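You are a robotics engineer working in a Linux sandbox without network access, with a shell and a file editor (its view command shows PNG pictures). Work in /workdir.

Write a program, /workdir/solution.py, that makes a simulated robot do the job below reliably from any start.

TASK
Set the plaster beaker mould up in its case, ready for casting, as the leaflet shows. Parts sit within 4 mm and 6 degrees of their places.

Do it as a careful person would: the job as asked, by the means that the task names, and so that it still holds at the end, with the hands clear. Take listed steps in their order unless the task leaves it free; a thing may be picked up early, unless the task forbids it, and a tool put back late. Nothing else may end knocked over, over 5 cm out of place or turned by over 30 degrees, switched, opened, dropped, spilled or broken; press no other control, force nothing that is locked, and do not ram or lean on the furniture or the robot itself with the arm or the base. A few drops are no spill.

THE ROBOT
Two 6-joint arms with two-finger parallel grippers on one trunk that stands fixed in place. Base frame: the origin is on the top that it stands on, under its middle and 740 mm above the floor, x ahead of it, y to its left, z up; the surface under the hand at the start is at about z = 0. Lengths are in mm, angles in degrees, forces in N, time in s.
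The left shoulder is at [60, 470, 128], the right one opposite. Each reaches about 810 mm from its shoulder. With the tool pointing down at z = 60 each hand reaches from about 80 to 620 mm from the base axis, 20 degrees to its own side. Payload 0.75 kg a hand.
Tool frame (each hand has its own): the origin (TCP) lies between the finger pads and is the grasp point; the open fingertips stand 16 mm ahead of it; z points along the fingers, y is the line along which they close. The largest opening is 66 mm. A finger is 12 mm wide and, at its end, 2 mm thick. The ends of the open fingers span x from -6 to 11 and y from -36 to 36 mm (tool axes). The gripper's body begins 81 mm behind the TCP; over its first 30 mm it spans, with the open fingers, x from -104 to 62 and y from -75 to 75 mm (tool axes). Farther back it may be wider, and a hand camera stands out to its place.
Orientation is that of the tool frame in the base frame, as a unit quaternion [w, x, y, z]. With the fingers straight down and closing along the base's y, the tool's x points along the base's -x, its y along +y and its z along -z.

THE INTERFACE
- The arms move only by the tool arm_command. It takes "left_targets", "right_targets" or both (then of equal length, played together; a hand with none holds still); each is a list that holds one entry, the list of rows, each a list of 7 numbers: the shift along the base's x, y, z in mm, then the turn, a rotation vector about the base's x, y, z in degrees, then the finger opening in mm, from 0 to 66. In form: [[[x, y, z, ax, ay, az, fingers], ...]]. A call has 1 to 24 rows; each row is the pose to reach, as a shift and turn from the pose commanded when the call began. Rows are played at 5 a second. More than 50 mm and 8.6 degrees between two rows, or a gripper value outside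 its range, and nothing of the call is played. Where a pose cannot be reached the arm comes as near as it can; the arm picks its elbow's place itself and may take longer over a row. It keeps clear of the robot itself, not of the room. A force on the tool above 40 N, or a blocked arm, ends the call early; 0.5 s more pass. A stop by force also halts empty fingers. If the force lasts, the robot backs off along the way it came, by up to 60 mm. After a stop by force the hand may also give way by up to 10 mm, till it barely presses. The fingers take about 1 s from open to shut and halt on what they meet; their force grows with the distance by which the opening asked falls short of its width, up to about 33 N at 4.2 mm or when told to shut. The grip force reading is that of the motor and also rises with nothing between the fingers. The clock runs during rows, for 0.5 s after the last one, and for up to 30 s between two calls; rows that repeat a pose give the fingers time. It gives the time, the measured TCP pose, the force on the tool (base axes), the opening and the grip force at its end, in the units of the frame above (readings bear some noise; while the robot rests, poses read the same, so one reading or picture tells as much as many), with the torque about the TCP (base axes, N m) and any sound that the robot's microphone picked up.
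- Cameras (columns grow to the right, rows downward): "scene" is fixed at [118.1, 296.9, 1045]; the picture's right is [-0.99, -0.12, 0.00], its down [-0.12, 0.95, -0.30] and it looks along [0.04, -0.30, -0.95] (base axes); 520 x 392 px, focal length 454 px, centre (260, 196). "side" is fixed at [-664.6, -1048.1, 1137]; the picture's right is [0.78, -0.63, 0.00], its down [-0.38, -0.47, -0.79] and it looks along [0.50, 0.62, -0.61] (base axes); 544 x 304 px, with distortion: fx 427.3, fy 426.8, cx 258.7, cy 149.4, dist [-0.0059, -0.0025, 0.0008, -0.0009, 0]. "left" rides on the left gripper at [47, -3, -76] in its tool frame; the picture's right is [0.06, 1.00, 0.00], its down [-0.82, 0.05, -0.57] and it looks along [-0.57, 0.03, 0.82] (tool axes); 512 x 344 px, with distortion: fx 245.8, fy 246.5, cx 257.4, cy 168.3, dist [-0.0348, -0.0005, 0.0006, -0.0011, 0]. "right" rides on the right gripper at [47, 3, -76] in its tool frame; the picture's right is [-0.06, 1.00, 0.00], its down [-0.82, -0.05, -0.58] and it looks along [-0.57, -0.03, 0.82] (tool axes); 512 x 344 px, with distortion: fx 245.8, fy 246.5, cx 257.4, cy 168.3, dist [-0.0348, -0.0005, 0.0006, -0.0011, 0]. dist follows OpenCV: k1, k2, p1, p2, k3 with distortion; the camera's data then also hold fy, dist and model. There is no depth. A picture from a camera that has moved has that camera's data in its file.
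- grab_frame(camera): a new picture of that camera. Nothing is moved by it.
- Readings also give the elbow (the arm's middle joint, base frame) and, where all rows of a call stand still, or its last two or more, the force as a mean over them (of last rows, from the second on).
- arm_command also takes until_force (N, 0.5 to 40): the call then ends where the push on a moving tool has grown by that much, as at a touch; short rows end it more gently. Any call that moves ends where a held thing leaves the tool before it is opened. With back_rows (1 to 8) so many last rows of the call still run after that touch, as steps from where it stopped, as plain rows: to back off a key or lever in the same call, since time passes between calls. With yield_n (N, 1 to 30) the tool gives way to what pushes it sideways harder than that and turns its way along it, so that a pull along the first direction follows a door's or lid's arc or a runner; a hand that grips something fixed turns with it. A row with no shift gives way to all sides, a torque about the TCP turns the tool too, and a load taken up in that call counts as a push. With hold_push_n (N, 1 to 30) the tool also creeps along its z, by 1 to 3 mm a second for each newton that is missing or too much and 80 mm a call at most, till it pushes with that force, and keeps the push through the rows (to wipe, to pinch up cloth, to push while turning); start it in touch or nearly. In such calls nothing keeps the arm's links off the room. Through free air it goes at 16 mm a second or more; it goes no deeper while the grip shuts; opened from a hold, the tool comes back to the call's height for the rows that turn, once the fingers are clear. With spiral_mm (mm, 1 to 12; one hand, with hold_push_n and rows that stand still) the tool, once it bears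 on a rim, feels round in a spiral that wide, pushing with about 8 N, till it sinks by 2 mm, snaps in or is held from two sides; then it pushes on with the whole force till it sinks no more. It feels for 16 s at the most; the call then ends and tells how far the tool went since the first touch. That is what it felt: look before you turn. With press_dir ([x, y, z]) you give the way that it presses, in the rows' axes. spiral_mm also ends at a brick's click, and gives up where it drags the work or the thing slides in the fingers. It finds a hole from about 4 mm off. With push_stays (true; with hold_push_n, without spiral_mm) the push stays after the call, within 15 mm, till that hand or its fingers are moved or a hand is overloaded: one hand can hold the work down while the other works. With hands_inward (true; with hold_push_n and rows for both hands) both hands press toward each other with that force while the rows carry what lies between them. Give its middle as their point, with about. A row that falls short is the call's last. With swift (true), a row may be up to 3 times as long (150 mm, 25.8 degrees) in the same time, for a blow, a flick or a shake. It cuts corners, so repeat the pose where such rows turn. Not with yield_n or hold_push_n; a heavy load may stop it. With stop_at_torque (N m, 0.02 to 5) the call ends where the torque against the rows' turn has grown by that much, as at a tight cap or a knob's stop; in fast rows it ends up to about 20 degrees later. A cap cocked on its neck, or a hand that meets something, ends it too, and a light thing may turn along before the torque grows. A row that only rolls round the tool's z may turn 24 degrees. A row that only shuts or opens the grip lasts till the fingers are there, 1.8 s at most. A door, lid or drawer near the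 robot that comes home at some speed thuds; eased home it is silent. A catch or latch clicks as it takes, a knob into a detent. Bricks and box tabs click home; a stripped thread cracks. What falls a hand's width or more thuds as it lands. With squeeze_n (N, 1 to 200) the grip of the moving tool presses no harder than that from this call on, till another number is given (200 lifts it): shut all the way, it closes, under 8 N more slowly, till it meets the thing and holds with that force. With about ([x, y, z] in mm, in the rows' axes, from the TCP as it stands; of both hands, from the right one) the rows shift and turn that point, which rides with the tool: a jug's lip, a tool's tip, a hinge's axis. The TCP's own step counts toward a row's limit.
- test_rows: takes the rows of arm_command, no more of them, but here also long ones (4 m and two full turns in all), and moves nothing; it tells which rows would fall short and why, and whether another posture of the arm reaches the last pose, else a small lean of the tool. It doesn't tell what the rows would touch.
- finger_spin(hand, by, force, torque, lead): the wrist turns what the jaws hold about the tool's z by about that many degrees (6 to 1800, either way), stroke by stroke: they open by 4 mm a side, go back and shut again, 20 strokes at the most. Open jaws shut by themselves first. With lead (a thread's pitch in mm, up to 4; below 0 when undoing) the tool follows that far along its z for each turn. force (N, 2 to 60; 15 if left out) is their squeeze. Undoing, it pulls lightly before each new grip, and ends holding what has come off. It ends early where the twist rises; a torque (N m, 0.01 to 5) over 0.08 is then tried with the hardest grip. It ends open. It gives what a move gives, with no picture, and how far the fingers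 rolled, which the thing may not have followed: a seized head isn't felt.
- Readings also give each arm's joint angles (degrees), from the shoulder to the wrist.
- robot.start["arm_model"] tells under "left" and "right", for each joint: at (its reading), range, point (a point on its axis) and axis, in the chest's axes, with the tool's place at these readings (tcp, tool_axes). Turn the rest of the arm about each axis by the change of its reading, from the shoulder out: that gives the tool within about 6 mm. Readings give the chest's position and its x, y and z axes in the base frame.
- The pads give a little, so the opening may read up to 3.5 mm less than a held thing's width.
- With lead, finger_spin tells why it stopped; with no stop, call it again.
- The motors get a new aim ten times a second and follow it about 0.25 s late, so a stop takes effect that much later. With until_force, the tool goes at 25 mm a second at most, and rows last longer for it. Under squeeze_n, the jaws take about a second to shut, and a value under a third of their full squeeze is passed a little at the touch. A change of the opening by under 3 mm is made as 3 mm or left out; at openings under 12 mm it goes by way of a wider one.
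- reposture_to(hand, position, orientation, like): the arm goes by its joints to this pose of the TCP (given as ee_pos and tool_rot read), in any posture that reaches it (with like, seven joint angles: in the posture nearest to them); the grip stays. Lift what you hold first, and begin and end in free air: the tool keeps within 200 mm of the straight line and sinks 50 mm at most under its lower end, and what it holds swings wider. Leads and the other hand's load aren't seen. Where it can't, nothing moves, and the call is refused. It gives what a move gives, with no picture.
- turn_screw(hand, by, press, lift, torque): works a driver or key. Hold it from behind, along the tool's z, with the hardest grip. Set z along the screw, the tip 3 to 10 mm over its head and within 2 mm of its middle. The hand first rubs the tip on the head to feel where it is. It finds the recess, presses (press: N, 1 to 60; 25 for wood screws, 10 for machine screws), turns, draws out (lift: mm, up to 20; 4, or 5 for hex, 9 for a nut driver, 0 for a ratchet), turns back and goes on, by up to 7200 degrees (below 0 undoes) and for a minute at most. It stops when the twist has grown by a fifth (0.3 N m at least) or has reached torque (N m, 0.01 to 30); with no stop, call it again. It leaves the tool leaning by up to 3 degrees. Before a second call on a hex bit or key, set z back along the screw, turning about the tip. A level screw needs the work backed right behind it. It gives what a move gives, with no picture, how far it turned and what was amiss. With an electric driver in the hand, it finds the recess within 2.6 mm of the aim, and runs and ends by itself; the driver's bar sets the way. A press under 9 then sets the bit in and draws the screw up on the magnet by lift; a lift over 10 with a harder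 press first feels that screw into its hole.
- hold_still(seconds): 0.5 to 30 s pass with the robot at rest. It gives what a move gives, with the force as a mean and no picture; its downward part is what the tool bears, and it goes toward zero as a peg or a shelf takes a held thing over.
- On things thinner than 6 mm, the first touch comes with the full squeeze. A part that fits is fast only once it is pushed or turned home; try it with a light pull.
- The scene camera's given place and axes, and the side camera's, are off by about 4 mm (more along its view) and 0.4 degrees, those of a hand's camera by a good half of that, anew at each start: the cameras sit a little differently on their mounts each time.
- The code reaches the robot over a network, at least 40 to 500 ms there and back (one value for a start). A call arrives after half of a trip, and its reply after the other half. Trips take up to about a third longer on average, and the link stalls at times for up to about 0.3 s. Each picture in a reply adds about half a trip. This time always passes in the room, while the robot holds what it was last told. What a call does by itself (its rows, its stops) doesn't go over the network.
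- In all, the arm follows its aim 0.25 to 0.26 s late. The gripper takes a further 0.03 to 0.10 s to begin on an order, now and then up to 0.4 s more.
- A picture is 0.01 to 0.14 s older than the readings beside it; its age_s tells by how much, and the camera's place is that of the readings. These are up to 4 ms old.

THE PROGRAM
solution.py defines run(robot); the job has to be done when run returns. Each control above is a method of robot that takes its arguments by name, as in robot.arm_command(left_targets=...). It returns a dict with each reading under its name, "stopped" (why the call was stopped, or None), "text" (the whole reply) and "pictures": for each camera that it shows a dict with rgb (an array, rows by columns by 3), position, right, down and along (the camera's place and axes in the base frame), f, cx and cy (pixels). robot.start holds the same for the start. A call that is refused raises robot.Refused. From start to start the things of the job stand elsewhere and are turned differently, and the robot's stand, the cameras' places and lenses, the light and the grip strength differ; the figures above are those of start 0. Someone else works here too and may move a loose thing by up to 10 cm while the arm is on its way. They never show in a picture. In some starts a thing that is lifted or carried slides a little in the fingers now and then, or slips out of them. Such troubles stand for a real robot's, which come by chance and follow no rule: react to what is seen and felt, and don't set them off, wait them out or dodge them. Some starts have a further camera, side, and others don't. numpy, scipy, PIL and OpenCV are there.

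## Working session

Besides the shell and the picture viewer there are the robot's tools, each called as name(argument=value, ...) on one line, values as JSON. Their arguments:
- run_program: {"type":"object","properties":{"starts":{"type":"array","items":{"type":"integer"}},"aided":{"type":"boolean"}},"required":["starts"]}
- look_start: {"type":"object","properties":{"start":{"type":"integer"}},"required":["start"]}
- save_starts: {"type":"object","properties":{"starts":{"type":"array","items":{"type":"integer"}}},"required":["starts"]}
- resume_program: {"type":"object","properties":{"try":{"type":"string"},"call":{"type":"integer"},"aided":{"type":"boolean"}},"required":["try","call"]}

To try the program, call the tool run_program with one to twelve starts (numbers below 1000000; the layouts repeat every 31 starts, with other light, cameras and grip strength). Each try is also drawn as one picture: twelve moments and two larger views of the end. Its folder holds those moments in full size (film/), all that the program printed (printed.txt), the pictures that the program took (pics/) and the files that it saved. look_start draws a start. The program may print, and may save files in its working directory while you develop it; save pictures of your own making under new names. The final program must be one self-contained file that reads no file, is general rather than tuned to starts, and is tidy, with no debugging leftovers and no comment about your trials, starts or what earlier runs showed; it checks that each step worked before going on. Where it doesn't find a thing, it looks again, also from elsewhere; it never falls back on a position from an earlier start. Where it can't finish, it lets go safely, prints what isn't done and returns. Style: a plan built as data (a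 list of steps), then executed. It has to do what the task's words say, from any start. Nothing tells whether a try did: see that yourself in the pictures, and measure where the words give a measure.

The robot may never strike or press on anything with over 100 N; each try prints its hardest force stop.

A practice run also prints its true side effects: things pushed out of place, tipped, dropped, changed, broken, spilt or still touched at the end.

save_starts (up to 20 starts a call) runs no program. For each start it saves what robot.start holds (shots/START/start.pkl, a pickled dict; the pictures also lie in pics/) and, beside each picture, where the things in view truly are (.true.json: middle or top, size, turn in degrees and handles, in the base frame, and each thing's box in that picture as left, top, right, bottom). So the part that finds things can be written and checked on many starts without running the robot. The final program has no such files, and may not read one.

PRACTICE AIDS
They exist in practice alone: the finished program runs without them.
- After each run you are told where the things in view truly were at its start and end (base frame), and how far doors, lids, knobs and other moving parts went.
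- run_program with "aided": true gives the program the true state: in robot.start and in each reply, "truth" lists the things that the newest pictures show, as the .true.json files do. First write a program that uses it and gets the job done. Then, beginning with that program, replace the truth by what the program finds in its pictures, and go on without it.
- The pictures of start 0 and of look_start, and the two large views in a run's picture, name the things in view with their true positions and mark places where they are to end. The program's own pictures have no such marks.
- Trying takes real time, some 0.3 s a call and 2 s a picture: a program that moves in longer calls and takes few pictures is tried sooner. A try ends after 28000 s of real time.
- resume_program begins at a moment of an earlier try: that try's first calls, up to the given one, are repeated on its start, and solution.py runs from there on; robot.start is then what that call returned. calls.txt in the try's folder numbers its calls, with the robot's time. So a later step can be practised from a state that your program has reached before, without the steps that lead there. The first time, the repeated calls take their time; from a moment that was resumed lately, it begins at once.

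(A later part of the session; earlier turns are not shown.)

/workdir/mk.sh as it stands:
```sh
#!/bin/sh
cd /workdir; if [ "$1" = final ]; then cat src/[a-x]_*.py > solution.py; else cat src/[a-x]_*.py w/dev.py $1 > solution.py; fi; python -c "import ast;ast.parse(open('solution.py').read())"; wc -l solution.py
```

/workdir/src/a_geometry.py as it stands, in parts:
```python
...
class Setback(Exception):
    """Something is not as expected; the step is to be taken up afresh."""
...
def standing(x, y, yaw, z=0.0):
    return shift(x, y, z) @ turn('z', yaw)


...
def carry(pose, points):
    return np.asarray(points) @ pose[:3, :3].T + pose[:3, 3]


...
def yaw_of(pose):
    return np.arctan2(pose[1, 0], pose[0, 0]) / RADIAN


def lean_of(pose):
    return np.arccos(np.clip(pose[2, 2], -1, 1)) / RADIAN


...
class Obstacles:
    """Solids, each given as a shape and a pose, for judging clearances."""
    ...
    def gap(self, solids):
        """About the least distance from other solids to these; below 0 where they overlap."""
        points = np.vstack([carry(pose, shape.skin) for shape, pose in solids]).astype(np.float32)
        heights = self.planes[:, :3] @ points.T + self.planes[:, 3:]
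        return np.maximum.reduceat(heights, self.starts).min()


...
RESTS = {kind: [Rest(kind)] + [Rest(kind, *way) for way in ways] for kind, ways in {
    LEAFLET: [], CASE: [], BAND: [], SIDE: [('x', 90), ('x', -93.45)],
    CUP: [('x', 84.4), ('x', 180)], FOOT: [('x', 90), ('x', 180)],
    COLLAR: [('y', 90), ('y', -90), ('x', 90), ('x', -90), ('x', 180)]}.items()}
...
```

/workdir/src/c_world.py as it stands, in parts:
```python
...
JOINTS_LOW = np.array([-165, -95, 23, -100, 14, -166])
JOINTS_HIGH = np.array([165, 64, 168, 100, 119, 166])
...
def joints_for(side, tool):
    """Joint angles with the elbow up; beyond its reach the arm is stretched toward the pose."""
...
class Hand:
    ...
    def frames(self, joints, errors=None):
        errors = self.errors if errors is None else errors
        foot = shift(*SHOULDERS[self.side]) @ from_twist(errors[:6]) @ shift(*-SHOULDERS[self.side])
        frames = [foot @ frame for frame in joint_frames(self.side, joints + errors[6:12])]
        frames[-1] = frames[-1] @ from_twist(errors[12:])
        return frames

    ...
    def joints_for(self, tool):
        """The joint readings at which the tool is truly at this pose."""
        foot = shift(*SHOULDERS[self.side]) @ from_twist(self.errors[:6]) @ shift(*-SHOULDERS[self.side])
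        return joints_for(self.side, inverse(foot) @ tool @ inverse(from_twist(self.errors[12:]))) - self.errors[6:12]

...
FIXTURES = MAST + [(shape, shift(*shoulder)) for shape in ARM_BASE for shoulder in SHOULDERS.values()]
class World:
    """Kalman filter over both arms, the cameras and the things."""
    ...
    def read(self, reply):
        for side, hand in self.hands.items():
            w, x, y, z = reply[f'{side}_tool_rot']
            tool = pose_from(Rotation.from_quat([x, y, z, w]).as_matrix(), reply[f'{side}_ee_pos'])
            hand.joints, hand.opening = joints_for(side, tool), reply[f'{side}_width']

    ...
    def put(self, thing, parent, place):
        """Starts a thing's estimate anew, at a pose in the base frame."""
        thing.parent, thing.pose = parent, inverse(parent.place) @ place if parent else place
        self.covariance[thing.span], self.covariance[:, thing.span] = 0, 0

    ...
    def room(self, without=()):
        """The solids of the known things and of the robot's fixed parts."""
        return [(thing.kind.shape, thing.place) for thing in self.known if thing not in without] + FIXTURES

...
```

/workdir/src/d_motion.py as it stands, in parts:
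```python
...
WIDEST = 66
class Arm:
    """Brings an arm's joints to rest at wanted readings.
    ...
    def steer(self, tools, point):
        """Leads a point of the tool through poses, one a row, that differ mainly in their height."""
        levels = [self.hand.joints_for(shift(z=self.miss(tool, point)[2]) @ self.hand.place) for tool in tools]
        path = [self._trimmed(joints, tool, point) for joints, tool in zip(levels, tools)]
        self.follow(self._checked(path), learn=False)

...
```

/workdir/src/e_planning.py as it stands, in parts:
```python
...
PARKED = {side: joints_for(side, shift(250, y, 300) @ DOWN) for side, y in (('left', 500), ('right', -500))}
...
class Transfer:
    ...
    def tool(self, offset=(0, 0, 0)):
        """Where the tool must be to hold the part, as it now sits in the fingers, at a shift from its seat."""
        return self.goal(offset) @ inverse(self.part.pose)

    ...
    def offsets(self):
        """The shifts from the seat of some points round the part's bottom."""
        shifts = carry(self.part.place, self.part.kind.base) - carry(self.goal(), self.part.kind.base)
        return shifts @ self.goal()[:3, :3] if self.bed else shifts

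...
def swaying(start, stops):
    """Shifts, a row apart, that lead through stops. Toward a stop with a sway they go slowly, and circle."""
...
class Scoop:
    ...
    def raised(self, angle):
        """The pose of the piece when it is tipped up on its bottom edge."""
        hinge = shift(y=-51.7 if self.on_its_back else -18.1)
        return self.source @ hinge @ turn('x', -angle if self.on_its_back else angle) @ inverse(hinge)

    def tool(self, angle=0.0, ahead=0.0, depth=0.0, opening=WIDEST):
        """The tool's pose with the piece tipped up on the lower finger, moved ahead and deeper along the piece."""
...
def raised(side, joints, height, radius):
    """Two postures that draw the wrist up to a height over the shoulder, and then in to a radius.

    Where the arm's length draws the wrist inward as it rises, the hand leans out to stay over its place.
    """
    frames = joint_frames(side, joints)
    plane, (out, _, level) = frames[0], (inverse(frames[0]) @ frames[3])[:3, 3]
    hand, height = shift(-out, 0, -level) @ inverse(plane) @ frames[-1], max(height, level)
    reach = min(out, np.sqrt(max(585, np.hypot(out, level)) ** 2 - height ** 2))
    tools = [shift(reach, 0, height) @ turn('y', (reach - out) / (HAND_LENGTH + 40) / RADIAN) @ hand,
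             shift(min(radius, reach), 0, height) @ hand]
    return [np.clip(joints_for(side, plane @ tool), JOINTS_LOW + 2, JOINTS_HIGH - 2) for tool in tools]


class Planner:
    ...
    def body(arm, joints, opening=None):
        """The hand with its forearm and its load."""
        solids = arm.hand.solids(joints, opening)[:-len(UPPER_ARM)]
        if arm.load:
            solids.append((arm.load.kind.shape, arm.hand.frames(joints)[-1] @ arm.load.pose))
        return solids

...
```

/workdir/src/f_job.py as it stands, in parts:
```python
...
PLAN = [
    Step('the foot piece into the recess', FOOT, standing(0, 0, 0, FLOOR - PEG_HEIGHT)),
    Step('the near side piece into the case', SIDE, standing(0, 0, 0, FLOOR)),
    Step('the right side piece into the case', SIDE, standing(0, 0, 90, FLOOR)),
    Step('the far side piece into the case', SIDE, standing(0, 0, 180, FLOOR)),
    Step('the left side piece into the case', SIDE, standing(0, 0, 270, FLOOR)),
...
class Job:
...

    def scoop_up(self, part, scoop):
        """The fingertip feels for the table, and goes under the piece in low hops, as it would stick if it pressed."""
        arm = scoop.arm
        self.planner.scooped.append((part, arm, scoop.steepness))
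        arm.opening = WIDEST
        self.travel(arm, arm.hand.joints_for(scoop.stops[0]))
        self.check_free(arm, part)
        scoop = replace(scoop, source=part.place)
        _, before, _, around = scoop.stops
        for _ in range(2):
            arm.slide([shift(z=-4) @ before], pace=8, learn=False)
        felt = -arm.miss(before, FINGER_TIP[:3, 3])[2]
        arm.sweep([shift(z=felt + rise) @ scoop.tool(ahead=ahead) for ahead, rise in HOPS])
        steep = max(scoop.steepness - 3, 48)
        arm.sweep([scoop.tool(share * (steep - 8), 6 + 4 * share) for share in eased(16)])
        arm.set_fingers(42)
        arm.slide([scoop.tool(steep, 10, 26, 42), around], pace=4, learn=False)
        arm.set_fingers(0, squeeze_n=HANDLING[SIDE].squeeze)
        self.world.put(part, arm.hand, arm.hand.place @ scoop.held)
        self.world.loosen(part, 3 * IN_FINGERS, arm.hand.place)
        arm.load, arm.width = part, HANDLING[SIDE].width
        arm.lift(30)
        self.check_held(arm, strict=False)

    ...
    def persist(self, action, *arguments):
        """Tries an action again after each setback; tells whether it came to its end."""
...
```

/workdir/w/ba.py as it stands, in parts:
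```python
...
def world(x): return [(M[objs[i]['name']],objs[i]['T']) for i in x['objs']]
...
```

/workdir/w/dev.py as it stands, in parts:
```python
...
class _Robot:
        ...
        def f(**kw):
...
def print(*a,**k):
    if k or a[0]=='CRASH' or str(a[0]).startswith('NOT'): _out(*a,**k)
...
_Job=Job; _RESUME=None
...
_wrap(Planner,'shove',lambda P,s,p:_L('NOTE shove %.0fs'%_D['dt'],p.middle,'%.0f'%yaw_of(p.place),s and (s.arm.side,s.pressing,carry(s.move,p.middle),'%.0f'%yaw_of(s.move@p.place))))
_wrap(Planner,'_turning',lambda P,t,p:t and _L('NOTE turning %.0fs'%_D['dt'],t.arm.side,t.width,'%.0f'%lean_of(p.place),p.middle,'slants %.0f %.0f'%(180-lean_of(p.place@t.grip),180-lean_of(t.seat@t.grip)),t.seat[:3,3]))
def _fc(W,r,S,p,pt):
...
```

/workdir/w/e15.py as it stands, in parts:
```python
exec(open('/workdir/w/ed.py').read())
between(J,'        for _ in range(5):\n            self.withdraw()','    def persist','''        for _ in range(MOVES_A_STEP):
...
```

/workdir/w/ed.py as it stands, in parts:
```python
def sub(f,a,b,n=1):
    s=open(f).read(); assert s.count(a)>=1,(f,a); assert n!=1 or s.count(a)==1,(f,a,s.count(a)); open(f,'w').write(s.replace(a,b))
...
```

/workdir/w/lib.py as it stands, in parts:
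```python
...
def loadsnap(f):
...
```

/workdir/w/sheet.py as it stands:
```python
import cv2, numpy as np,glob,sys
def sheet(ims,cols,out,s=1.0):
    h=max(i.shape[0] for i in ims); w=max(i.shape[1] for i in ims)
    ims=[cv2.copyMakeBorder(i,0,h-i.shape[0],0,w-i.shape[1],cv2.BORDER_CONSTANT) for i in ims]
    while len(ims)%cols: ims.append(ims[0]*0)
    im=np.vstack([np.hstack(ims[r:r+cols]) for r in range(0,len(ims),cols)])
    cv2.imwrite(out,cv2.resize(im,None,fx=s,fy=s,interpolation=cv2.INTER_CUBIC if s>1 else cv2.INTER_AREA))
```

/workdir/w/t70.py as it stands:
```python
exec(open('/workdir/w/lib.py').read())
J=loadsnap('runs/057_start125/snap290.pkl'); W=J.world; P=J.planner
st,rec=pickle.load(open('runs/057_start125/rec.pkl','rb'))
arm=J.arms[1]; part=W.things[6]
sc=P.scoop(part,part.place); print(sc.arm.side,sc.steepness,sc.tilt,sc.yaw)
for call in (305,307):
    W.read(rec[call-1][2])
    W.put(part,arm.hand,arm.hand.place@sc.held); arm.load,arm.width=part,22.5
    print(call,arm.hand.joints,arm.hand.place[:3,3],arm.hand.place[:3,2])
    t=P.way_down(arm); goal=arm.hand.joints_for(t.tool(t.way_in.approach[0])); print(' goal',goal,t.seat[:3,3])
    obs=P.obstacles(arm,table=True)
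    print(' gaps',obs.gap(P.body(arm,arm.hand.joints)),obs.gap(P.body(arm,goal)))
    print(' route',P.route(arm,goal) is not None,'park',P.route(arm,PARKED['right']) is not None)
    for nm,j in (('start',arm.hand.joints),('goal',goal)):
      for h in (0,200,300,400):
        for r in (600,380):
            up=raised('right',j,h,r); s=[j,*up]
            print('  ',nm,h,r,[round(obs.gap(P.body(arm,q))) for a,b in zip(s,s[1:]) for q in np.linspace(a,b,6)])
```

```bash
cd /workdir && grep -n "FIXTURES\|ARM_BASE\|UPPER_ARM\|FOREARM\|JOINTS_LOW" -A3 src/a_geometry.py src/c_world.py | cut -c1-170 | head -70; cat w/t66.py; cat >> w/t70.py <<'E'
start=arm.hand.joints
ends=[(arm.hand.frames(j)[-1][:3,3],obs.gap(P.body(arm,j))) for j in (start,goal)]
for g in (goal,PARKED['right']):
  for detour,radius,height in itertools.product((False,True),(600,380,280),(0,200,300,400)):
    up,down=(raised('right',j,height,radius) for j in (start,g))
    ahead=[np.r_[0,j[1:]] for j in (up[-1],down[-1]) if detour]
    s=[start,*up,*ahead,*down[::-1],g]
    print(detour,radius,height,[round(min(obs.gap(P.body(arm,q)) for q in np.linspace(a,b,2+int(abs(b-a).max()/3)))) for a,b in zip(s,s[1:])])
E
python w/t70.py | tail -48
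```

```text
src/a_geometry.py:320:FOREARM = Shape(block(-30, 30, -36, 36, -30, 300))
src/a_geometry.py:321:UPPER_ARM = [Shape(block(-22, 22, -30, 30, 0, 330)), Shape(block(0, 85, -48, 48, 250, 335))]
src/a_geometry.py:322:ARM_BASE = [Shape(block(*size)) for size in [(-100, 100, -45, 45, -128, -106), (-45, 45, -100, 100, -128, -106),
src/a_geometry.py-323-                                             (-78, 78, -78, 78, -128, -106), (-190, 60, -58, 58, -128, -50),
src/a_geometry.py-324-                                             (-48, 48, -55, 55, -50, 40)]]
src/a_geometry.py-325-MAST = [(Shape(block(-48, 48, -48, 48, 0, 60)), np.eye(4)),
--
src/c_world.py:7:JOINTS_LOW = np.array([-165, -95, 23, -100, 14, -166])
src/c_world.py-8-JOINTS_HIGH = np.array([165, 64, 168, 100, 119, 166])
src/c_world.py-9-
src/c_world.py-10-
--
src/c_world.py:50:    return bool(((joints > JOINTS_LOW + margin) & (joints < JOINTS_HIGH - margin)).all())
src/c_world.py-51-
src/c_world.py-52-
src/c_world.py-53-# ---------------------------------------------------------------- what is known of the room
--
src/c_world.py:144:                + [(FOREARM, frames[2])] + [(shape, frames[1]) for shape in UPPER_ARM])
src/c_world.py-145-
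src/c_world.py-146-
src/c_world.py:147:FIXTURES = MAST + [(shape, shift(*shoulder)) for shape in ARM_BASE for shoulder in SHOULDERS.values()]
src/c_world.py-148-
src/c_world.py-149-
src/c_world.py-150-class World:
--
src/c_world.py:218:        return [(thing.kind.shape, thing.place) for thing in self.known if thing not in without] + FIXTURES
src/c_world.py-219-
src/c_world.py-220-    def solids(self, camera, without=()):
src/c_world.py-221-        """All that may hide something, as this camera has it before it."""
--
src/c_world.py:272:            solids[len(FIXTURES):] = self.solids(camera, self.known)[len(FIXTURES):]
src/c_world.py-273-        blockers = Blockers(solids + [(thing.kind.shape, pose) for thing, pose in poses.items()])
src/c_world.py-274-        sighted = {thing: Edges.of_shape(view, thing.kind, poses[thing], blockers) for thing in things}
src/c_world.py-275-        return {thing: edges for thing, edges in sighted.items() if len(edges.points) >= 12}
exec(open('/workdir/w/lib.py').read())
rng=np.random.default_rng(int(sys.argv[1])); out=[]
runs=sorted(glob.glob('/workdir/runs/040_start*'))
for n in range(int(sys.argv[2])):
    r=runs[rng.integers(len(runs))]; sn=sorted(glob.glob(r+'/snap*.pkl'))[1:4]
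    J=loadsnap(sn[rng.integers(len(sn))]); W=J.world
    if W.missing: continue
    ps=[t for t in W.known if t.kind is SIDE and not t.parent]; p=ps[rng.integers(len(ps))]
    O=Obstacles(W.room([p])); m=p.middle
    for _ in range(200):
        pose=standing(*(m[:2]+rng.normal(0,50,2)),rng.uniform(0,360))@RESTS[SIDE][1].pose
        if O.gap([(SIDE.shape,pose)])>0: break
    for q in ps:
        if q is not p: W.put(q,W.case,W.case.place@PLAN[1+ps.index(q)].seat)
    for q in W.known:
        if q.kind is FOOT: W.put(q,W.case,W.case.place@PLAN[0].seat)
    W.put(p,None,pose); k='fail'; t0=time.process_time(); first_=p.middle; how=''
    for i in range(5):
        if J.planner.scoop(p,p.place): k=i; break
        s=J.planner.shove(p)
        if not s: k='none%d'%i; break
        how+='d' if s.pressing else 'p'
        W.put(p,None,s.move@p.place)
    print(r[-2:],first_,'%.0f'%yaw_of(pose),k,how,p.middle,'%.0fs'%(time.process_time()-t0),flush=True) if k not in(0,1) else None; out.append(k)
import collections; print(collections.Counter(out))
False 600 0 [30, 30, -10, 36, 36]
False 600 200 [3, 42, 34, 37, 36]
False 600 300 [4, 64, 59, 88, 35]
False 600 400 [4, 87, 87, 119, 35]
False 380 0 [30, 30, 6, 21, 36]
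False 380 200 [3, 42, 29, 29, 36]
False 380 300 [4, 64, 64, 81, 35]
False 380 400 [4, 87, 87, 117, 35]
False 280 0 [30, 30, 11, 21, 36]
False 280 200 [3, 42, 31, 30, 36]
False 280 300 [4, 64, 84, 84, 35]
False 280 400 [4, 87, 94, 115, 35]
True 600 0 [30, 30, -15, 41, -17, 36, 36]
True 600 200 [3, 42, 10, 73, -15, 37, 36]
True 600 300 [4, 64, 64, 141, 54, 88, 35]
True 600 400 [4, 87, 87, 230, 121, 119, 35]
True 380 0 [30, 30, -15, 36, -17, 21, 36]
True 380 200 [3, 42, 10, 72, 4, 29, 36]
True 380 300 [4, 64, 64, 141, 60, 81, 35]
True 380 400 [4, 87, 87, 240, 117, 117, 35]
True 280 0 [30, 30, -15, 35, 20, 21, 36]
True 280 200 [3, 42, 13, 71, 45, 30, 36]
True 280 300 [4, 64, 84, 140, 89, 84, 35]
True 280 400 [4, 87, 94, 239, 130, 115, 35]
False 600 0 [30, 30, -9, 205, 205]
False 600 200 [3, 42, 34, 205, 205]
False 600 300 [4, 64, 64, 205, 205]
False 600 400 [4, 87, 87, 233, 205]
False 380 0 [30, 30, -9, 205, 205]
False 380 200 [3, 42, 34, 205, 205]
False 380 300 [4, 64, 64, 205, 205]
False 380 400 [4, 87, 87, 233, 205]
False 280 0 [30, 30, -1, 205, 205]
False 280 200 [3, 42, 37, 205, 205]
False 280 300 [4, 64, 84, 205, 205]
False 280 400 [4, 87, 94, 233, 205]
True 600 0 [30, 30, -15, 64, 205, 205, 205]
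True 600 200 [3, 42, 10, 129, 205, 205, 205]
True 600 300 [4, 64, 64, 189, 205, 205, 205]
True 600 400 [4, 87, 87, 233, 233, 233, 205]
True 380 0 [30, 30, -15, 64, 205, 205, 205]
True 380 200 [3, 42, 10, 129, 205, 205, 205]
True 380 300 [4, 64, 64, 189, 205, 205, 205]
True 380 400 [4, 87, 87, 233, 233, 233, 205]
True 280 0 [30, 30, -15, 64, 205, 205, 205]
True 280 200 [3, 42, 13, 129, 205, 205, 205]
True 280 300 [4, 64, 84, 187, 205, 205, 205]
True 280 400 [4, 87, 94, 233, 233, 233, 205]
```

```bash
cd /workdir && sed -n 300,330p src/a_geometry.py; sed -n 1,52p src/c_world.py; sed -n 118,147p src/c_world.py; grep -n "class Obstacles" -A42 src/a_geometry.py; cat >> w/t70.py <<'E'
print('----')
up=raised('right',start,200,600)[0]
fx=[(t.kind.name,t.kind.shape,t.place) for t in W.known if t is not part]+[('fix%d'%i,*s) for i,s in enumerate(FIXTURES)]
for q in np.linspace(start,up,12):
    b=P.body(arm,q)
    print(q,arm.hand.frames(q)[-1][:3,3],min((round(float(Obstacles([(s,p)]).gap([x]))),n,i) for n,s,p in fx for i,x in enumerate(b)))
E
python w/t70.py | sed -n '/----/,$p'
```

```text
    """Whether a thing would stay so on level ground, with nothing to lean on."""
    return any((pose @ like)[2, :3] @ rest.pose[2, :3] > 0.993 for rest in RESTS[kind] for like in kind.like_turns)


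# Parts that look much the same upside down, and the sockets by which a collar half's underside is known.
TWO_FACED = FOOT, COLLAR
SOCKETS = replace(COLLAR, shape=Shape(*[turned([(6.4, -0.1), (6.4, 0)], centre, 12)
                                        for centre in ((-39.9, -24), (-24, -39.9), (24, -39.9), (39.9, -24))]))

# The robot, as far as it hides or may touch things. A finger is given from its inner tip face.
FINGER_SECTIONS = [(-79, -22, 22, 5, 31), (-58, -29, 30, 4.5, 31), (-43, -28, 31, 4, 29), (-31, -21, 21.5, 3.5, 24),
                   (-19, -16, 17, 2.5, 18), (0, -9.5, 13, 0.8, 10), (18.8, -3, 9, -0.6, 2.2)]
FINGERS = {side: Shape([ring(oblong(x0, x1, *sorted((side * y0, side * y1))), z)
                        for z, x0, x1, y0, y1 in FINGER_SECTIONS]) for side in (-1, 1)}
FINGER_TIP = shift(2.5, 0, 16)
PINCH = Shape(block(-3, 8, -1, 1, 6, 16)), np.eye(4)
FINGER_EDGE = np.array([(15.5, 16.82, -19.2), (7.7, 1.09, 18.4), (7.45, 0.08, 16.1), (-1.6, 0, 16), (-16, 3.96, -24.2)])
GRIPPER_BLOCKS = [(-27, 24, -78, 78, -107, -78), (24, 63, -14, 14, -102, -74), (-112, -30, -24, 24, -146, -97),
                  (-38, 34, -32, 32, -235, -105)]
GRIPPER = [Shape(block(*size)) for size in GRIPPER_BLOCKS]
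FOREARM = Shape(block(-30, 30, -36, 36, -30, 300))
UPPER_ARM = [Shape(block(-22, 22, -30, 30, 0, 330)), Shape(block(0, 85, -48, 48, 250, 335))]
ARM_BASE = [Shape(block(*size)) for size in [(-100, 100, -45, 45, -128, -106), (-45, 45, -100, 100, -128, -106),
                                             (-78, 78, -78, 78, -128, -106), (-190, 60, -58, 58, -128, -50),
                                             (-48, 48, -55, 55, -50, 40)]]
MAST = [(Shape(block(-48, 48, -48, 48, 0, 60)), np.eye(4)),
        (Shape(block(-32, 32, -32, 32, 0, 500)), shift(0, 0, 60) @ turn('y', -21))]
TABLE = Shape(block(-1000, 1500, -1500, 1500, -500, 0)), np.eye(4)
DOWN = turn('y', 180)


# ---------------------------------------------------------------- kinematics

SHOULDERS = {'left': np.array([60.0, 470, 128]), 'right': np.array([60.0, -470, 128])}
JOINT_AXES = 'zyyzyz'
LINKS = [shift(), shift(), shift(60, 0, 300), shift(0, 0, 300), shift(), shift()]
HAND_LENGTH = 199.8
JOINTS_LOW = np.array([-165, -95, 23, -100, 14, -166])
JOINTS_HIGH = np.array([165, 64, 168, 100, 119, 166])


def joint_frames(side, joints):
    """The frame behind each joint, and last the tool's."""
    frames = [shift(*SHOULDERS[side])]
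    for link, axis, angle in zip(LINKS, JOINT_AXES, joints):
        frames.append(frames[-1] @ link @ turn(axis, angle))
    return frames[1:] + [frames[-1] @ shift(z=HAND_LENGTH)]


def tool_at(side, joints):
    return joint_frames(side, joints)[-1]


def joint_twists(frames):
    return np.array([adjoint(frame)[:, 3 + 'xyz'.index(axis)] for frame, axis in zip(frames, JOINT_AXES)]).T


def joints_for(side, tool):
    """Joint angles with the elbow up; beyond its reach the arm is stretched toward the pose."""
    wrist = tool[:3, 3] - HAND_LENGTH * tool[:3, 2] - SHOULDERS[side]
    upper, lower, offset = np.hypot(60, 300), 300, np.arctan2(60, 300)
    bend = np.arccos(np.clip((wrist @ wrist - upper ** 2 - lower ** 2) / (2 * upper * lower), -1, 1))
    rise = np.arctan2(np.hypot(*wrist[:2]), wrist[2]) - np.arctan2(lower * np.sin(bend), upper + lower * np.cos(bend))
    arm = np.array([np.arctan2(wrist[1], wrist[0]), rise - offset, bend + offset]) / RADIAN
    hand = (turn('z', arm[0]) @ turn('y', arm[1] + arm[2])).T @ tool
    return np.r_[arm, np.arctan2(hand[1, 2], hand[0, 2]) / RADIAN, lean_of(hand),
                 np.arctan2(hand[2, 1], -hand[2, 0]) / RADIAN]


def from_shoulders(point):
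    """The level distances of a point from the nearer and the farther shoulder."""
    return sorted(np.hypot(*(shoulder[:2] - point[:2])) for shoulder in SHOULDERS.values())


def gripper_solids(tool, opening):
    return ([(shape, tool @ shift(y=side * opening / 2)) for side, shape in FINGERS.items()]
            + [(shape, tool) for shape in GRIPPER])


def within_limits(joints, margin=0.0):
    return bool(((joints > JOINTS_LOW + margin) & (joints < JOINTS_HIGH - margin)).all())


        frames[-1] = frames[-1] @ from_twist(errors[12:])
        return frames

    def locate(self, change):
        frames = self.frames(self.joints, self.errors + change[self.span])
        gain = np.zeros((6, len(change)))
        gain[:, self.span] = np.hstack([adjoint(shift(*SHOULDERS[self.side])), joint_twists(frames),
                                        adjoint(frames[-1])])
        return frames[-1], gain

    def commit(self, change):
        self.errors = self.errors + change[self.span]

    @property
    def place(self):
        return self.frames(self.joints)[-1]

    def joints_for(self, tool):
        """The joint readings at which the tool is truly at this pose."""
        foot = shift(*SHOULDERS[self.side]) @ from_twist(self.errors[:6]) @ shift(*-SHOULDERS[self.side])
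        return joints_for(self.side, inverse(foot) @ tool @ inverse(from_twist(self.errors[12:]))) - self.errors[6:12]

    def solids(self, joints=None, opening=None):
        """The fingers, then the gripper, then the arm's links."""
        frames = self.frames(self.joints if joints is None else joints)
        return (gripper_solids(frames[-1], self.opening if opening is None else opening)
                + [(FOREARM, frames[2])] + [(shape, frames[1]) for shape in UPPER_ARM])


FIXTURES = MAST + [(shape, shift(*shoulder)) for shape in ARM_BASE for shoulder in SHOULDERS.values()]
146:class Obstacles:
147-    """Solids, each given as a shape and a pose, for judging clearances."""
148-
149-    def __init__(self, solids):
150-        planes = [shape.hull @ inverse(pose) for shape, pose in solids]
151-        self.planes = np.vstack(planes).astype(np.float32)
152-        self.starts = np.cumsum([0] + [len(some) for some in planes[:-1]])
153-
154-    def gap(self, solids):
155-        """About the least distance from other solids to these; below 0 where they overlap."""
156-        points = np.vstack([carry(pose, shape.skin) for shape, pose in solids]).astype(np.float32)
157-        heights = self.planes[:, :3] @ points.T + self.planes[:, 3:]
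158-        return np.maximum.reduceat(heights, self.starts).min()
159-
160-
161-def ring(outline, z):
162-    return np.c_[outline, np.full(len(outline), z)]
163-
164-
165-def arc(radius, start, end, count):
166-    angles = np.linspace(start, end, count) * RADIAN
167-    return radius * np.c_[np.cos(angles), np.sin(angles)]
168-
169-
170-def circle(radius, count=32):
171-    return arc(radius, 0, 360, count + 1)[:-1]
172-
173-
174-def oblong(x0, x1, y0, y1):
175-    return np.array([[x1, y0], [x1, y1], [x0, y1], [x0, y0]], float)
176-
177-
178-def square(half):
179-    return oblong(-half, half, -half, half)
180-
181-
182-def rounded_square(half, radius):
183-    centres = oblong(-1, 1, -1, 1)[[1, 2, 3, 0]] * (half - radius)
184-    return np.vstack([centre + arc(radius, 90 * k, 90 * k + 90, 6) for k, centre in enumerate(centres)])
185-
186-
187-def block(x0, x1, y0, y1, z0, z1):
188-    return [ring(oblong(x0, x1, y0, y1), z) for z in (z0, z1)]
----
[  97.    -0.8  124.1  -59.1   31.4 -162.9] [ 97.3 -44.1 124.6] (30, 'fix1', 0)
[  97.    -1.3  123.5  -57.8   32.2 -133.2] [ 97.7 -43.4 130.5] (33, 'fix1', 2)
[  97.    -1.8  122.8  -56.5   32.9 -103.5] [ 98.  -42.9 136.5] (20, 'fix1', 2)
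[ 97.   -2.4 122.2 -55.2  33.6 -73.8] [ 98.3 -42.4 142.4] (23, 'fix1', 2)
[ 97.   -2.9 121.5 -53.9  34.4 -44.1] [ 98.4 -42.1 148.3] (31, 'fix0', 7)
[ 97.   -3.4 120.9 -52.6  35.1 -14.3] [ 98.5 -41.9 154.2] (4, 'fix1', 4)
[ 97.   -3.9 120.2 -51.3  35.8  15.4] [ 98.5 -41.8 160. ] (20, 'fix1', 4)
[ 97.   -4.5 119.6 -50.   36.5  45.1] [ 98.4 -41.9 165.8] (21, 'fix1', 2)
[ 97.   -5.  118.9 -48.7  37.3  74.8] [ 98.1 -42.1 171.6] (26, 'fix1', 2)
[ 97.   -5.5 118.3 -47.4  38.  104.6] [ 97.8 -42.4 177.3] (46, 'fix1', 2)
[ 97.   -6.  117.6 -46.1  38.7 134.3] [ 97.4 -42.8 182.9] (37, 'fix1', 3)
[ 97.   -6.5 117.  -44.8  39.5 164. ] [ 96.8 -43.3 188.5] (42, 'fix1', 3)
```

```bash
cd /workdir && cat w/ed.py && python - <<'E'
exec(open('/workdir/w/ed.py').read())
sub(P,"""    return [np.clip(joints_for(side, plane @ tool), JOINTS_LOW + 2, JOINTS_HIGH - 2) for tool in tools]
""","""    postures = np.unwrap([joints] + [joints_for(side, plane @ tool) for tool in tools], axis=0, period=360)
    return list(np.clip(postures[1:], JOINTS_LOW + 2, JOINTS_HIGH - 2))
""")
E
python w/t70.py | grep route; python -c "import numpy; print(numpy.__version__)"; nproc; sed -n 53,117p src/c_world.py; sed -n 150,260p src/c_world.py
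```

```text
def sub(f,a,b,n=1):
    s=open(f).read(); assert s.count(a)>=1,(f,a); assert n!=1 or s.count(a)==1,(f,a,s.count(a)); open(f,'w').write(s.replace(a,b))
def between(f,a,b,new):
    s=open(f).read(); i=s.index(a); j=s.index(b,i) if b else len(s); open(f,'w').write(s[:i]+new+s[j:])
A,B,C,D,P,J=['/workdir/src/'+x for x in('a_geometry.py','b_vision.py','c_world.py','d_motion.py','e_planning.py','f_job.py')]; V='/workdir/w/dev.py'
 route True park True
 route True park True
2.3.5
2
# ---------------------------------------------------------------- what is known of the room

# How freely a thing moves, along and round each axis.
ON_TABLE = np.array([1, 1, 0.03, 0.03, 0.03, 1])
IN_FINGERS = np.array([0.8, 0.15, 1.2, 0.35, 1.5, 0.6])


class Node:
    """A frame that the filter estimates, relative to its parent or to the base."""

    def __init__(self, span, parent=None, pose=None):
        self.span, self.parent, self.pose = span, parent, pose

    def locate(self, change):
        """Its pose in the base frame after a change of the state, and its twist per further change."""
        pose, gain = self.parent.locate(change) if self.parent else (np.eye(4), np.zeros((6, len(change))))
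        pose = pose @ self.pose @ from_twist(change[self.span])
        gain[:, self.span] += adjoint(pose)
        return pose, gain

    def commit(self, change):
        if self.pose is not None:
            self.pose = self.pose @ from_twist(change[self.span])

    @property
    def place(self):
        return self.parent.place @ self.pose if self.parent else self.pose


class Thing(Node):
    """A part, the case or the leaflet; its pose is None while it is not found."""

    def __init__(self, span, kind):
        super().__init__(span)
        self.kind, self.last_seen = kind, None
        self.doubtful = False    # it has been lost, and not seen from several sides since

    @property
    def middle(self):
        return carry(self.place, self.kind.shape.middle)

    @property
    def upright(self):
        return lean_of(self.place) < 7

    @property
    def turned_over(self):
        return self.place @ shift(z=self.kind.shape.high[2]) @ turn('y', 180)


class Hand:
    """An arm's true tool frame. It differs from the read one by errors of the arm's foot and
    joints, which stay, and by a small remainder that changes with the posture."""

    ERRORS = [6, 3, 2.5, 0.3, 0.35, 0.05] + [1, 0.5, 0.5, 2.8, 2, 1.8] + [0.35] * 3 + [0.08] * 3

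    def __init__(self, span, side):
        self.span, self.side = span, side
        self.errors = np.zeros(18)
        self.joints, self.opening, self.joints_seen = None, None, None

    def frames(self, joints, errors=None):
        errors = self.errors if errors is None else errors
        foot = shift(*SHOULDERS[self.side]) @ from_twist(errors[:6]) @ shift(*-SHOULDERS[self.side])
        frames = [foot @ frame for frame in joint_frames(self.side, joints + errors[6:12])]
class World:
    """Kalman filter over both arms, the cameras and the things."""

    def __init__(self, start):
        self.covariance = np.zeros((0, 0))
        self.hands = {side: Hand(self._extend(Hand.ERRORS), side) for side in SHOULDERS}
        self.read(start)
        self.cameras = {'scene': Node(self._extend([3, 3, 6, 0.3, 0.3, 0.3]), None,
                                      camera_pose(start['pictures']['scene']))}
        self.mounts = {}
        for side, hand in self.hands.items():
            self.mounts[side] = inverse(hand.place) @ camera_pose(start['pictures'][side])
            self.cameras[side] = Node(self._extend([1.7, 1.7, 3.2, 0.2, 0.2, 0.2]), hand, self.mounts[side])
        kinds = [LEAFLET, CASE, BAND, CUP, FOOT] + [SIDE] * 4 + [COLLAR] * 2
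        self.things = [Thing(self._extend([1] * 6), kind) for kind in kinds]
        self.leaflet, self.case = self.things[:2]

    def _extend(self, sigmas):
        size = len(self.covariance)
        self.covariance = np.diag(np.r_[np.diag(self.covariance), np.square(sigmas)])
        return slice(size, size + len(sigmas))

    def read(self, reply):
        for side, hand in self.hands.items():
            w, x, y, z = reply[f'{side}_tool_rot']
            tool = pose_from(Rotation.from_quat([x, y, z, w]).as_matrix(), reply[f'{side}_ee_pos'])
            hand.joints, hand.opening = joints_for(side, tool), reply[f'{side}_width']

    @property
    def known(self):
        return [thing for thing in self.things if thing.pose is not None]

    @property
    def missing(self):
        return [thing for thing in self.things if thing.pose is None]

    @property
    def lost(self):
        return [thing for thing in self.missing if thing.last_seen]

    @property
    def case_walls(self):
        return [(CASE_WALL, self.case.place @ like) for like in CASE.like_turns]

    def in_pocket(self, part):
        return abs(carry(inverse(self.case.place), part.middle)[:2]).max() < POCKET

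    def put(self, thing, parent, place):
        """Starts a thing's estimate anew, at a pose in the base frame."""
        thing.parent, thing.pose = parent, inverse(parent.place) @ place if parent else place
        self.covariance[thing.span], self.covariance[:, thing.span] = 0, 0

    def loosen(self, thing, sigmas, frame=None):
        """Allows that a thing has moved by about so much, along and round a frame's axes: by default, level ones."""
        gain = adjoint(inverse(thing.place) @ (shift(*thing.middle) if frame is None else frame)) * sigmas
        self.covariance = self.covariance.copy()
        self.covariance[thing.span, thing.span] += gain @ gain.T

    def doubt(self, hand):
        """Allows that an arm's errors are not as they were learnt."""
        self.covariance[hand.span, hand.span] += 0.25 * np.diag(np.square(Hand.ERRORS))

    def forget(self, thing):
        thing.last_seen, thing.parent, thing.pose = tuple(thing.middle[:2]), None, None
        thing.doubtful = True

    def room(self, without=()):
        """The solids of the known things and of the robot's fixed parts."""
        return [(thing.kind.shape, thing.place) for thing in self.known if thing not in without] + FIXTURES

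    def solids(self, camera, without=()):
        """All that may hide something, as this camera has it before it."""
        solids = self.room(without)
        for hand in self.hands.values():
            solids += hand.solids()[:2 if camera.parent is hand else None]
        return [(shape, inverse(camera.place) @ pose) for shape, pose in solids]

    def unexplained(self, view, point):
        """How much of the table round a point is covered in a view from above, and not by a known thing."""
        eye = inverse(self.cameras['scene'].place)
        cells = carry(eye, ring(np.mgrid[-120:121:20, -120:121:20].reshape(2, -1).T + point, 0))
        explained = Blockers([(shape, eye @ pose) for shape, pose in self.room()]).hide(cells)
        return (~explained & (read_at(view.paint['plaster'], view.project(cells)) > -0.5)).mean()

    def suspect_spot(self, overviews, part):
        """Where the last of some views from above has gained most of a lost part's colour, and by no known part."""
        camera, view = self.cameras['scene'], overviews[-1]
        glows = [overview.glow[part.kind.paint] for overview in overviews]
        taken = cv2.dilate(np.uint8(silhouette(view, self.solids(camera, [self.case]))), None, iterations=2)
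        gained = blur(ramp(glows[-1] - np.min(glows, 0), 0.12, 0.4) * (1 - taken), 8)
        cells = search_grid(RESTS[part.kind][0])[0]
        pixels = view.project(carry(inverse(camera.place), ring(cells, 30)))
        nearby = np.exp(-np.linalg.norm(cells - part.last_seen, axis=1) / 400)
        return cells[((read_at(gained, pixels[:, None])[:, 0] + 0.05) * nearby).argmax()]

    def sighting(self, view, name):
        return Sighting(view, self.cameras[name].place, self.solids(self.cameras[name]))

    def take_in(self, name, picture):
        """Notes where a picture was taken from, and gives its view."""
        if name in self.hands:
            self.hands[name].joints = joints_for(name, camera_pose(picture) @ inverse(self.mounts[name]))
        for hand in self.hands.values():
            moved = np.inf if hand.joints_seen is None else np.linalg.norm(hand.joints - hand.joints_seen)
            kept, hand.joints_seen = 0.97 * np.exp(-moved / 40), hand.joints
            rest = slice(hand.span.stop - 6, hand.span.stop)
            hand.errors[12:] *= kept
            self.covariance[rest] *= kept
            self.covariance[:, rest] *= kept
            self.covariance[rest, rest] += (1 - kept ** 2) * np.diag(np.square(Hand.ERRORS[12:]))
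        return View(picture)
```

```bash
cd /workdir && grep -n "np.unwrap" -B2 -A2 src/e_planning.py && ls runs | tail -15 && grep -n "RESTS = " -B22 -A12 src/a_geometry.py | cut -c1-150
```

```text
252-    tools = [shift(reach, 0, height) @ turn('y', (reach - out) / (HAND_LENGTH + 40) / RADIAN) @ hand,
253-             shift(min(radius, reach), 0, height) @ hand]
254:    postures = np.unwrap([joints] + [joints_for(side, plane @ tool) for tool in tools], axis=0, period=360)
255-    return list(np.clip(postures[1:], JOINTS_LOW + 2, JOINTS_HIGH - 2))
256-
054_start119
055_start119
056_start89
057_start120
057_start121
057_start122
057_start123
057_start124
057_start125
057_start126
057_start127
057_start128
057_start129
057_start130
057_start131
265-    return carry(pose, kind.shape.corners)[:, 2].min()
266-
267-
268-def top_of(kind, pose):
269-    return carry(pose, kind.shape.corners)[:, 2].max()
270-
271-
272-class Rest:
273-    """A way in which a kind of thing rests on level ground: rolled about its height, and tipped about an axis."""
274-
275-    def __init__(self, kind, axis='x', tipped=0.0, rolled=0.0):
276-        turning = turn(axis, tipped) @ turn('z', rolled)
277-        corners = carry(turning, kind.shape.corners)
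278-        low, high = corners.min(0), corners.max(0)
279-        self.kind, self.tipped, self.period = kind, tipped, 360 if tipped % 180 else kind.period
280-        self.pose = shift(*-(low + high)[:2] / 2, -low[2]) @ turning
281-        corners = carry(self.pose, kind.shape.corners)
282-        outline = kind.shape.corners[ConvexHull(corners[:, :2] * (1 + 1e-4 * corners[:, 2:])).vertices]
283-        self.top, self.base = (carry(self.pose, outline if tipped else own) for own in (kind.top, kind.base))
284-
285-
286-# Upright first, and then the ways in which a thing may lie after a fall, those that are soonest mended first.
287:RESTS = {kind: [Rest(kind)] + [Rest(kind, *way) for way in ways] for kind, ways in {
288-    LEAFLET: [], CASE: [], BAND: [], SIDE: [('x', 90), ('x', -93.45)],
289-    CUP: [('x', 84.4), ('x', 180)], FOOT: [('x', 90), ('x', 180)],
290-    COLLAR: [('y', 90), ('y', -90), ('x', 90), ('x', -90), ('x', 180)]}.items()}
291-
292-# The ways in which it may lean on something else.
293-LEANS = {kind: [Rest(kind, axis, sign * angle) for axis in axes for sign in signs for angle in (18, 36, 54, 72)]
294-         for kind, axes, signs in [(SIDE, 'x', (1, -1)), (COLLAR, 'xy', (1, -1)), (BAND, 'xy', [1]),
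295-                                   (CUP, 'x', [1]), (FOOT, 'x', [1])]}
296-LEANS[SIDE] += [Rest(SIDE, 'x', tipped, rolled) for tipped in (90, -90) for rolled in (-45, -22, 22, 45)]
297-
298-
299-def settled(kind, pose):
```

```bash
cd /workdir && cat > w/t71.py <<'E'
# planning-level simulation of the whole job with random drops
exec(open('/workdir/w/lib.py').read())
import collections,traceback
seed0,count=int(sys.argv[1]),int(sys.argv[2]); VERB=len(sys.argv)>3
snaps=[sorted(glob.glob(r+'/snap*.pkl'))[1] for r in sorted(glob.glob('/workdir/runs/040_start*')+glob.glob('/workdir/runs/057_start*')+glob.glob('/workdir/runs/052_start*')+glob.glob('/workdir/runs/047_start*')+glob.glob('/workdir/runs/045_start*')) if len(glob.glob(r+'/snap*.pkl'))>2]
S=dict()
def note(*a):
    S['log'].append(' '.join(map(str,a)))
    if VERB: _p(*a)
def drop(arm):
    W=arm.world; p=arm.load; rng=S['rng']; O=Obstacles(W.room([p])); m=p.middle
    for k in range(400):
        rest=RESTS[p.kind][rng.integers(len(RESTS[p.kind]))]
        pose=standing(*(m[:2]+rng.normal(0,25+k/4,2)),rng.uniform(0,360))@rest.pose
        if O.gap([(p.kind.shape,pose)])>0: break
    S['true']=(p,pose); arm.hand.opening=0; S['drops']+=1
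    note('DROP',p.kind.name,carry(pose,p.kind.shape.middle),'%.0f %.0f'%(lean_of(pose),yaw_of(pose)))
    raise Setback('left')
def follow(arm,path,learn=True,**o):
    if not len(path): return
    q=np.array([arm.hand.joints,*path]); j=abs(np.diff(q,axis=0)).max()
    if j>25: note('JUMP %.0f'%j,traceback.extract_stack()[-3].name,traceback.extract_stack()[-2].name)
    if S['swing'] and arm.load and S['rng'].random()<0.3 and S['drops']<4:
        arm.hand.joints=path[S['rng'].integers(len(path))]; drop(arm)
    arm.hand.joints=path[-1]
    if not arm.load: arm.hand.opening=arm.opening
Arm.follow=follow; Arm.anchor=lambda a:None
_sw=Arm.swing
def swing(a,stops):
    S['swing']=True
    try: _sw(a,stops)
    finally: S['swing']=False
Arm.swing=swing
def fingers(a,o,**k): a.opening=min(o,WIDEST); a.hand.opening=a.opening or S['width']
Arm.set_fingers=fingers
def wrap(c,n,f):
    g=getattr(c,n); setattr(c,n,lambda s,*a,**k:(f(s,*a),g(s,*a,**k))[1])
wrap(Job,'pick',lambda J,t:(S.update(width=t.width),VERB and note('pick',t.arm.side,t.part.kind.name,t.part.middle,'case' if t.bed else t.seat[:3,3])))
wrap(Job,'scoop_up',lambda J,p,s:(S.update(width=22.5),note('scoop',s.arm.side)))
wrap(Job,'push',lambda J,p,s:note('shove',s.pressing,carry(s.move,p.middle)))
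def forget(W,t):
    if S.get('true') and S['true'][0] is t: W.put(t,None,S.pop('true')[1])
World.forget=forget
Job.survey=lambda J:None; Job.check_free=lambda *a:None
Job.check_held=lambda *a,**k:None
Job.sink=lambda J,t,v,b:(t.arm.steer([t.tool(o) for o in swaying(t.offsets.mean(0),[(0,0,0,0)])],t.lead),True)[1]
_p=print
print=lambda *a:a[0]!='Setback: left' and note(*a)
out=collections.Counter()
for seed in range(seed0,seed0+count):
    rng=np.random.default_rng(seed); f=snaps[seed%len(snaps)]; J=loadsnap(f); J.started=J.calibrated=True; J.robot.Refused=KeyError
    if J.world.missing: continue
    S.clear(); S.update(rng=rng,log=[],drops=0,swing=False); t0=time.process_time(); ok=True
    for st in PLAN:
        if not J.persist(J.attempt,st): ok=False; break
    ok=J.persist(J.withdraw) and ok
    bad=[l for l in S['log'] if l.startswith(('Set','JUMP'))]
    out['ok' if ok else 'fail']+=1; out['drops']+=S['drops']
    if bad or not ok:
        L=[k+(' x%d'%n if n>1 else '') for k,n in ((k,len(list(g))) for k,g in itertools.groupby(S['log']))]
        i=next(i for i,l in enumerate(L) if l.startswith(('Set','JUMP')))
        _p(seed,f[14:27],'OK' if ok else 'FAIL','%.0fs'%(time.process_time()-t0),' | '.join(L[max(i-3,0):i+3])[:420],flush=True)
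_p(out)
E
(timeout 560 python w/t71.py 0 12 > w/o1.txt 2>&1 &) ; timeout 560 python w/t71.py 12 12 > w/o2.txt 2>&1; sleep 5; cat w/o1.txt w/o2.txt
```

```text
11 045_start83/s FAIL 30s DROP foot piece [342.7 101.   25.2] 90 150 | DROP foot piece [124.7  61.2  13. ] 0 24 | DROP foot piece [100.8 -20.7  25.2] 90 -40 | Setback: no hand can get at the foot piece x7
Counter({'drops': 35, 'ok': 11, 'fail': 1})
12 047_start84/s FAIL 17s DROP foot piece [183.4 -13.   25.2] 90 82 | Setback: no hand can get at the foot piece x9
21 052_start97/s FAIL 44s scoop right | DROP side piece [ 92.8 -77.3  45.4] 0 179 | DROP collar half [ 236.3 -197.2   23.8] 90 -180 | Setback: no hand can get at the collar half x9
Counter({'drops': 32, 'ok': 10, 'fail': 2})
```

```bash
cd /workdir && cat > w/e27.py <<'E'

_att=_Job.attempt
_Job.attempt=lambda J,st:None if st in J.seated else _att(J,st)
_RESUME='/workdir/runs/057_start125/snap290.pkl'; _GIVEUP=1
E
./mk.sh w/e27.py; nohup python w/t71.py 24 60 > w/o1.txt 2>&1 &
```

```text
2400 solution.py
```

resume_program(try="057_start125", call=290, aided=true)

```text
start 125: the program ran to its end; ended at 794 s after 3 calls; force stops 0; side effects: mould side0 is still touched; picture: runs/058_start125/film.png
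truly, at the start (base frame, mm): foot piece middle [135.0, 80.0, 13.0], turned 80.0 degrees; side piece middle [224.0, 163.0, 46.0], turned 1.0 degrees; side piece middle [198.0, 322.0, 46.0], turned 80.0 degrees; side piece middle [428.0, 34.0, 46.0], turned 99.0 degrees; side piece middle [395.0, 185.0, 46.0], turned -57.0 degrees; collar half middle [68.0, -176.0, 12.0], turned 41.0 degrees; collar half middle [237.0, -300.0, 12.0], turned 171.0 degrees; mould band middle [452.0, -291.0, 16.0], turned -176.0 degrees; filling cup middle [451.0, -149.0, 25.0], turned -10.0 degrees; mould case middle [289.0, -46.0, 31.0], turned -80.0 degrees; leaflet middle [631.0, -38.0, 133.0], turned -78.0 degrees
truly, at the end (base frame, mm): foot piece middle [288.0, -46.0, 33.0], turned 3.0 degrees; side piece middle [63.0, -59.0, 22.0], turned 138.0 degrees; side piece middle [294.0, -81.0, 74.0], turned 10.0 degrees; side piece middle [324.0, -40.0, 74.0], turned 100.0 degrees; side piece middle [253.0, -52.0, 74.0], turned -80.0 degrees; collar half middle [68.0, -176.0, 12.0], turned 41.0 degrees; collar half middle [237.0, -300.0, 12.0], turned 171.0 degrees; mould band middle [452.0, -291.0, 16.0], turned -176.0 degrees; filling cup middle [451.0, -149.0, 25.0], turned -10.0 degrees
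CRASH                  ~~~~^^^^^^
  File "solution.py", line 2396, in <lambda>
    _Job.attempt=lambda J,st:None if st in J.seated else _att(J,st)
                                                         ~~~~^^^^^^
  [Previous line repeated 990 more times]
RecursionError: maximum recursion depth exceeded
```

```bash
cd /workdir && cat > w/e27.py <<'E'
_RESUME='/workdir/runs/057_start125/snap290.pkl'; _GIVEUP=1
E
./mk.sh w/e27.py
```

```text
2397 solution.py
```

resume_program(try="057_start125", call=290, aided=true)

```text
start 125: the program ran to its end; ended at 1361 s after 226 calls; force stops 0; side effects: none; picture: runs/059_start125/film.png
truly, at the start (base frame, mm): foot piece middle [135.0, 80.0, 13.0], turned 80.0 degrees; side piece middle [224.0, 163.0, 46.0], turned 1.0 degrees; side piece middle [198.0, 322.0, 46.0], turned 80.0 degrees; side piece middle [428.0, 34.0, 46.0], turned 99.0 degrees; side piece middle [395.0, 185.0, 46.0], turned -57.0 degrees; collar half middle [68.0, -176.0, 12.0], turned 41.0 degrees; collar half middle [237.0, -300.0, 12.0], turned 171.0 degrees; mould band middle [452.0, -291.0, 16.0], turned -176.0 degrees; filling cup middle [451.0, -149.0, 25.0], turned -10.0 degrees; mould case middle [289.0, -46.0, 31.0], turned -80.0 degrees; leaflet middle [631.0, -38.0, 133.0], turned -78.0 degrees
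truly, at the end (base frame, mm): foot piece middle [288.0, -46.0, 33.0], turned 3.0 degrees; side piece middle [282.0, -11.0, 74.0], turned -170.0 degrees; side piece middle [294.0, -81.0, 74.0], turned 10.0 degrees; side piece middle [324.0, -40.0, 74.0], turned 100.0 degrees; side piece middle [254.0, -53.0, 74.0], turned -80.0 degrees; collar half middle [265.0, -50.0, 125.0], turned -80.0 degrees; collar half middle [312.0, -42.0, 125.0], turned 100.0 degrees; mould band middle [289.0, -45.0, 110.0], turned -80.0 degrees; filling cup middle [288.0, -45.0, 148.0], turned -89.0 degrees
```

```bash
cd /workdir && grep "NOTE\|SETBACK\|STALL\|CRASH\|END" runs/059_start125/log.txt | cut -c1-200; cat w/o1.txt; cat > w/t72.py <<'E'
src=open('/workdir/w/t71.py').read()
exec(src)
print=_p
W=J.world
def draw(W):
    im=np.full((520,760,3),60,np.uint8)
    for sh,p in W.room():
        c=carry(p,sh.corners); px=np.c_[380-c[:,1]*0.7,470-c[:,0]*0.7]
        cv2.polylines(im,[cv2.convexHull(np.int32(px*16))],True,(255,255,255),1,cv2.LINE_AA,4)
    for t in W.known:
        if not t.upright:
            a,b=carry(t.place,[(0,0,0),(0,0,40)]); a,b=t.middle,t.middle+b-a
            cv2.arrowedLine(im,(int(380-a[1]*.7),int(470-a[0]*.7)),(int(380-b[1]*.7),int(470-b[0]*.7)),(0,0,255),1)
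    return im
cv2.imwrite('w/top%d.png'%seed,draw(W))
pickle.dump([(t.parent is W.case,t.pose) for t in W.things],open('w/state%d.pkl'%seed,'wb'))
E
for s in 11 12 21; do python w/t72.py $s 1 >/dev/null; done; python -c "
import cv2,numpy as np
cv2.imwrite('/workdir/w/tops.png',np.hstack([cv2.imread('/workdir/w/top%d.png'%s)[:,110:650] for s in (11,12,21)]))"
```

```text
  4  794 NOTE scoop right 90 45 -8 180 [ 60.8 -57.5  21.2]
226 1361 END
32 057_start130/ FAIL 25s DROP foot piece [412.4  -5.9  25.2] 90 74 | Setback: no hand can get at the foot piece x9
44 045_start82/s FAIL 19s DROP foot piece [424.2 -60.8  25.2] 90 -39 | Setback: no hand can get at the foot piece x9
53 052_start108/ FAIL 27s DROP foot piece [273.5  77.7  13. ] 180 127 | Setback: no hand can get at the foot piece x9
54 052_start119/ FAIL 57s DROP foot piece [402.8 157.5  13. ] 0 -11 | DROP side piece [484.2  93.6  45.4] 0 -178 | DROP filling cup [ 282.8 -113.6   26.1] 84 -101 | Setback: no hand can get at the filling cup x9
59 057_start123/ FAIL 38s DROP collar half [225.2  91.5  47.5] 90 31 | DROP collar half [476.   23.   23.8] 90 -123 | DROP collar half [170.7  81.5  47.5] 90 172 | Setback: no hand can get at the collar half x10
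```

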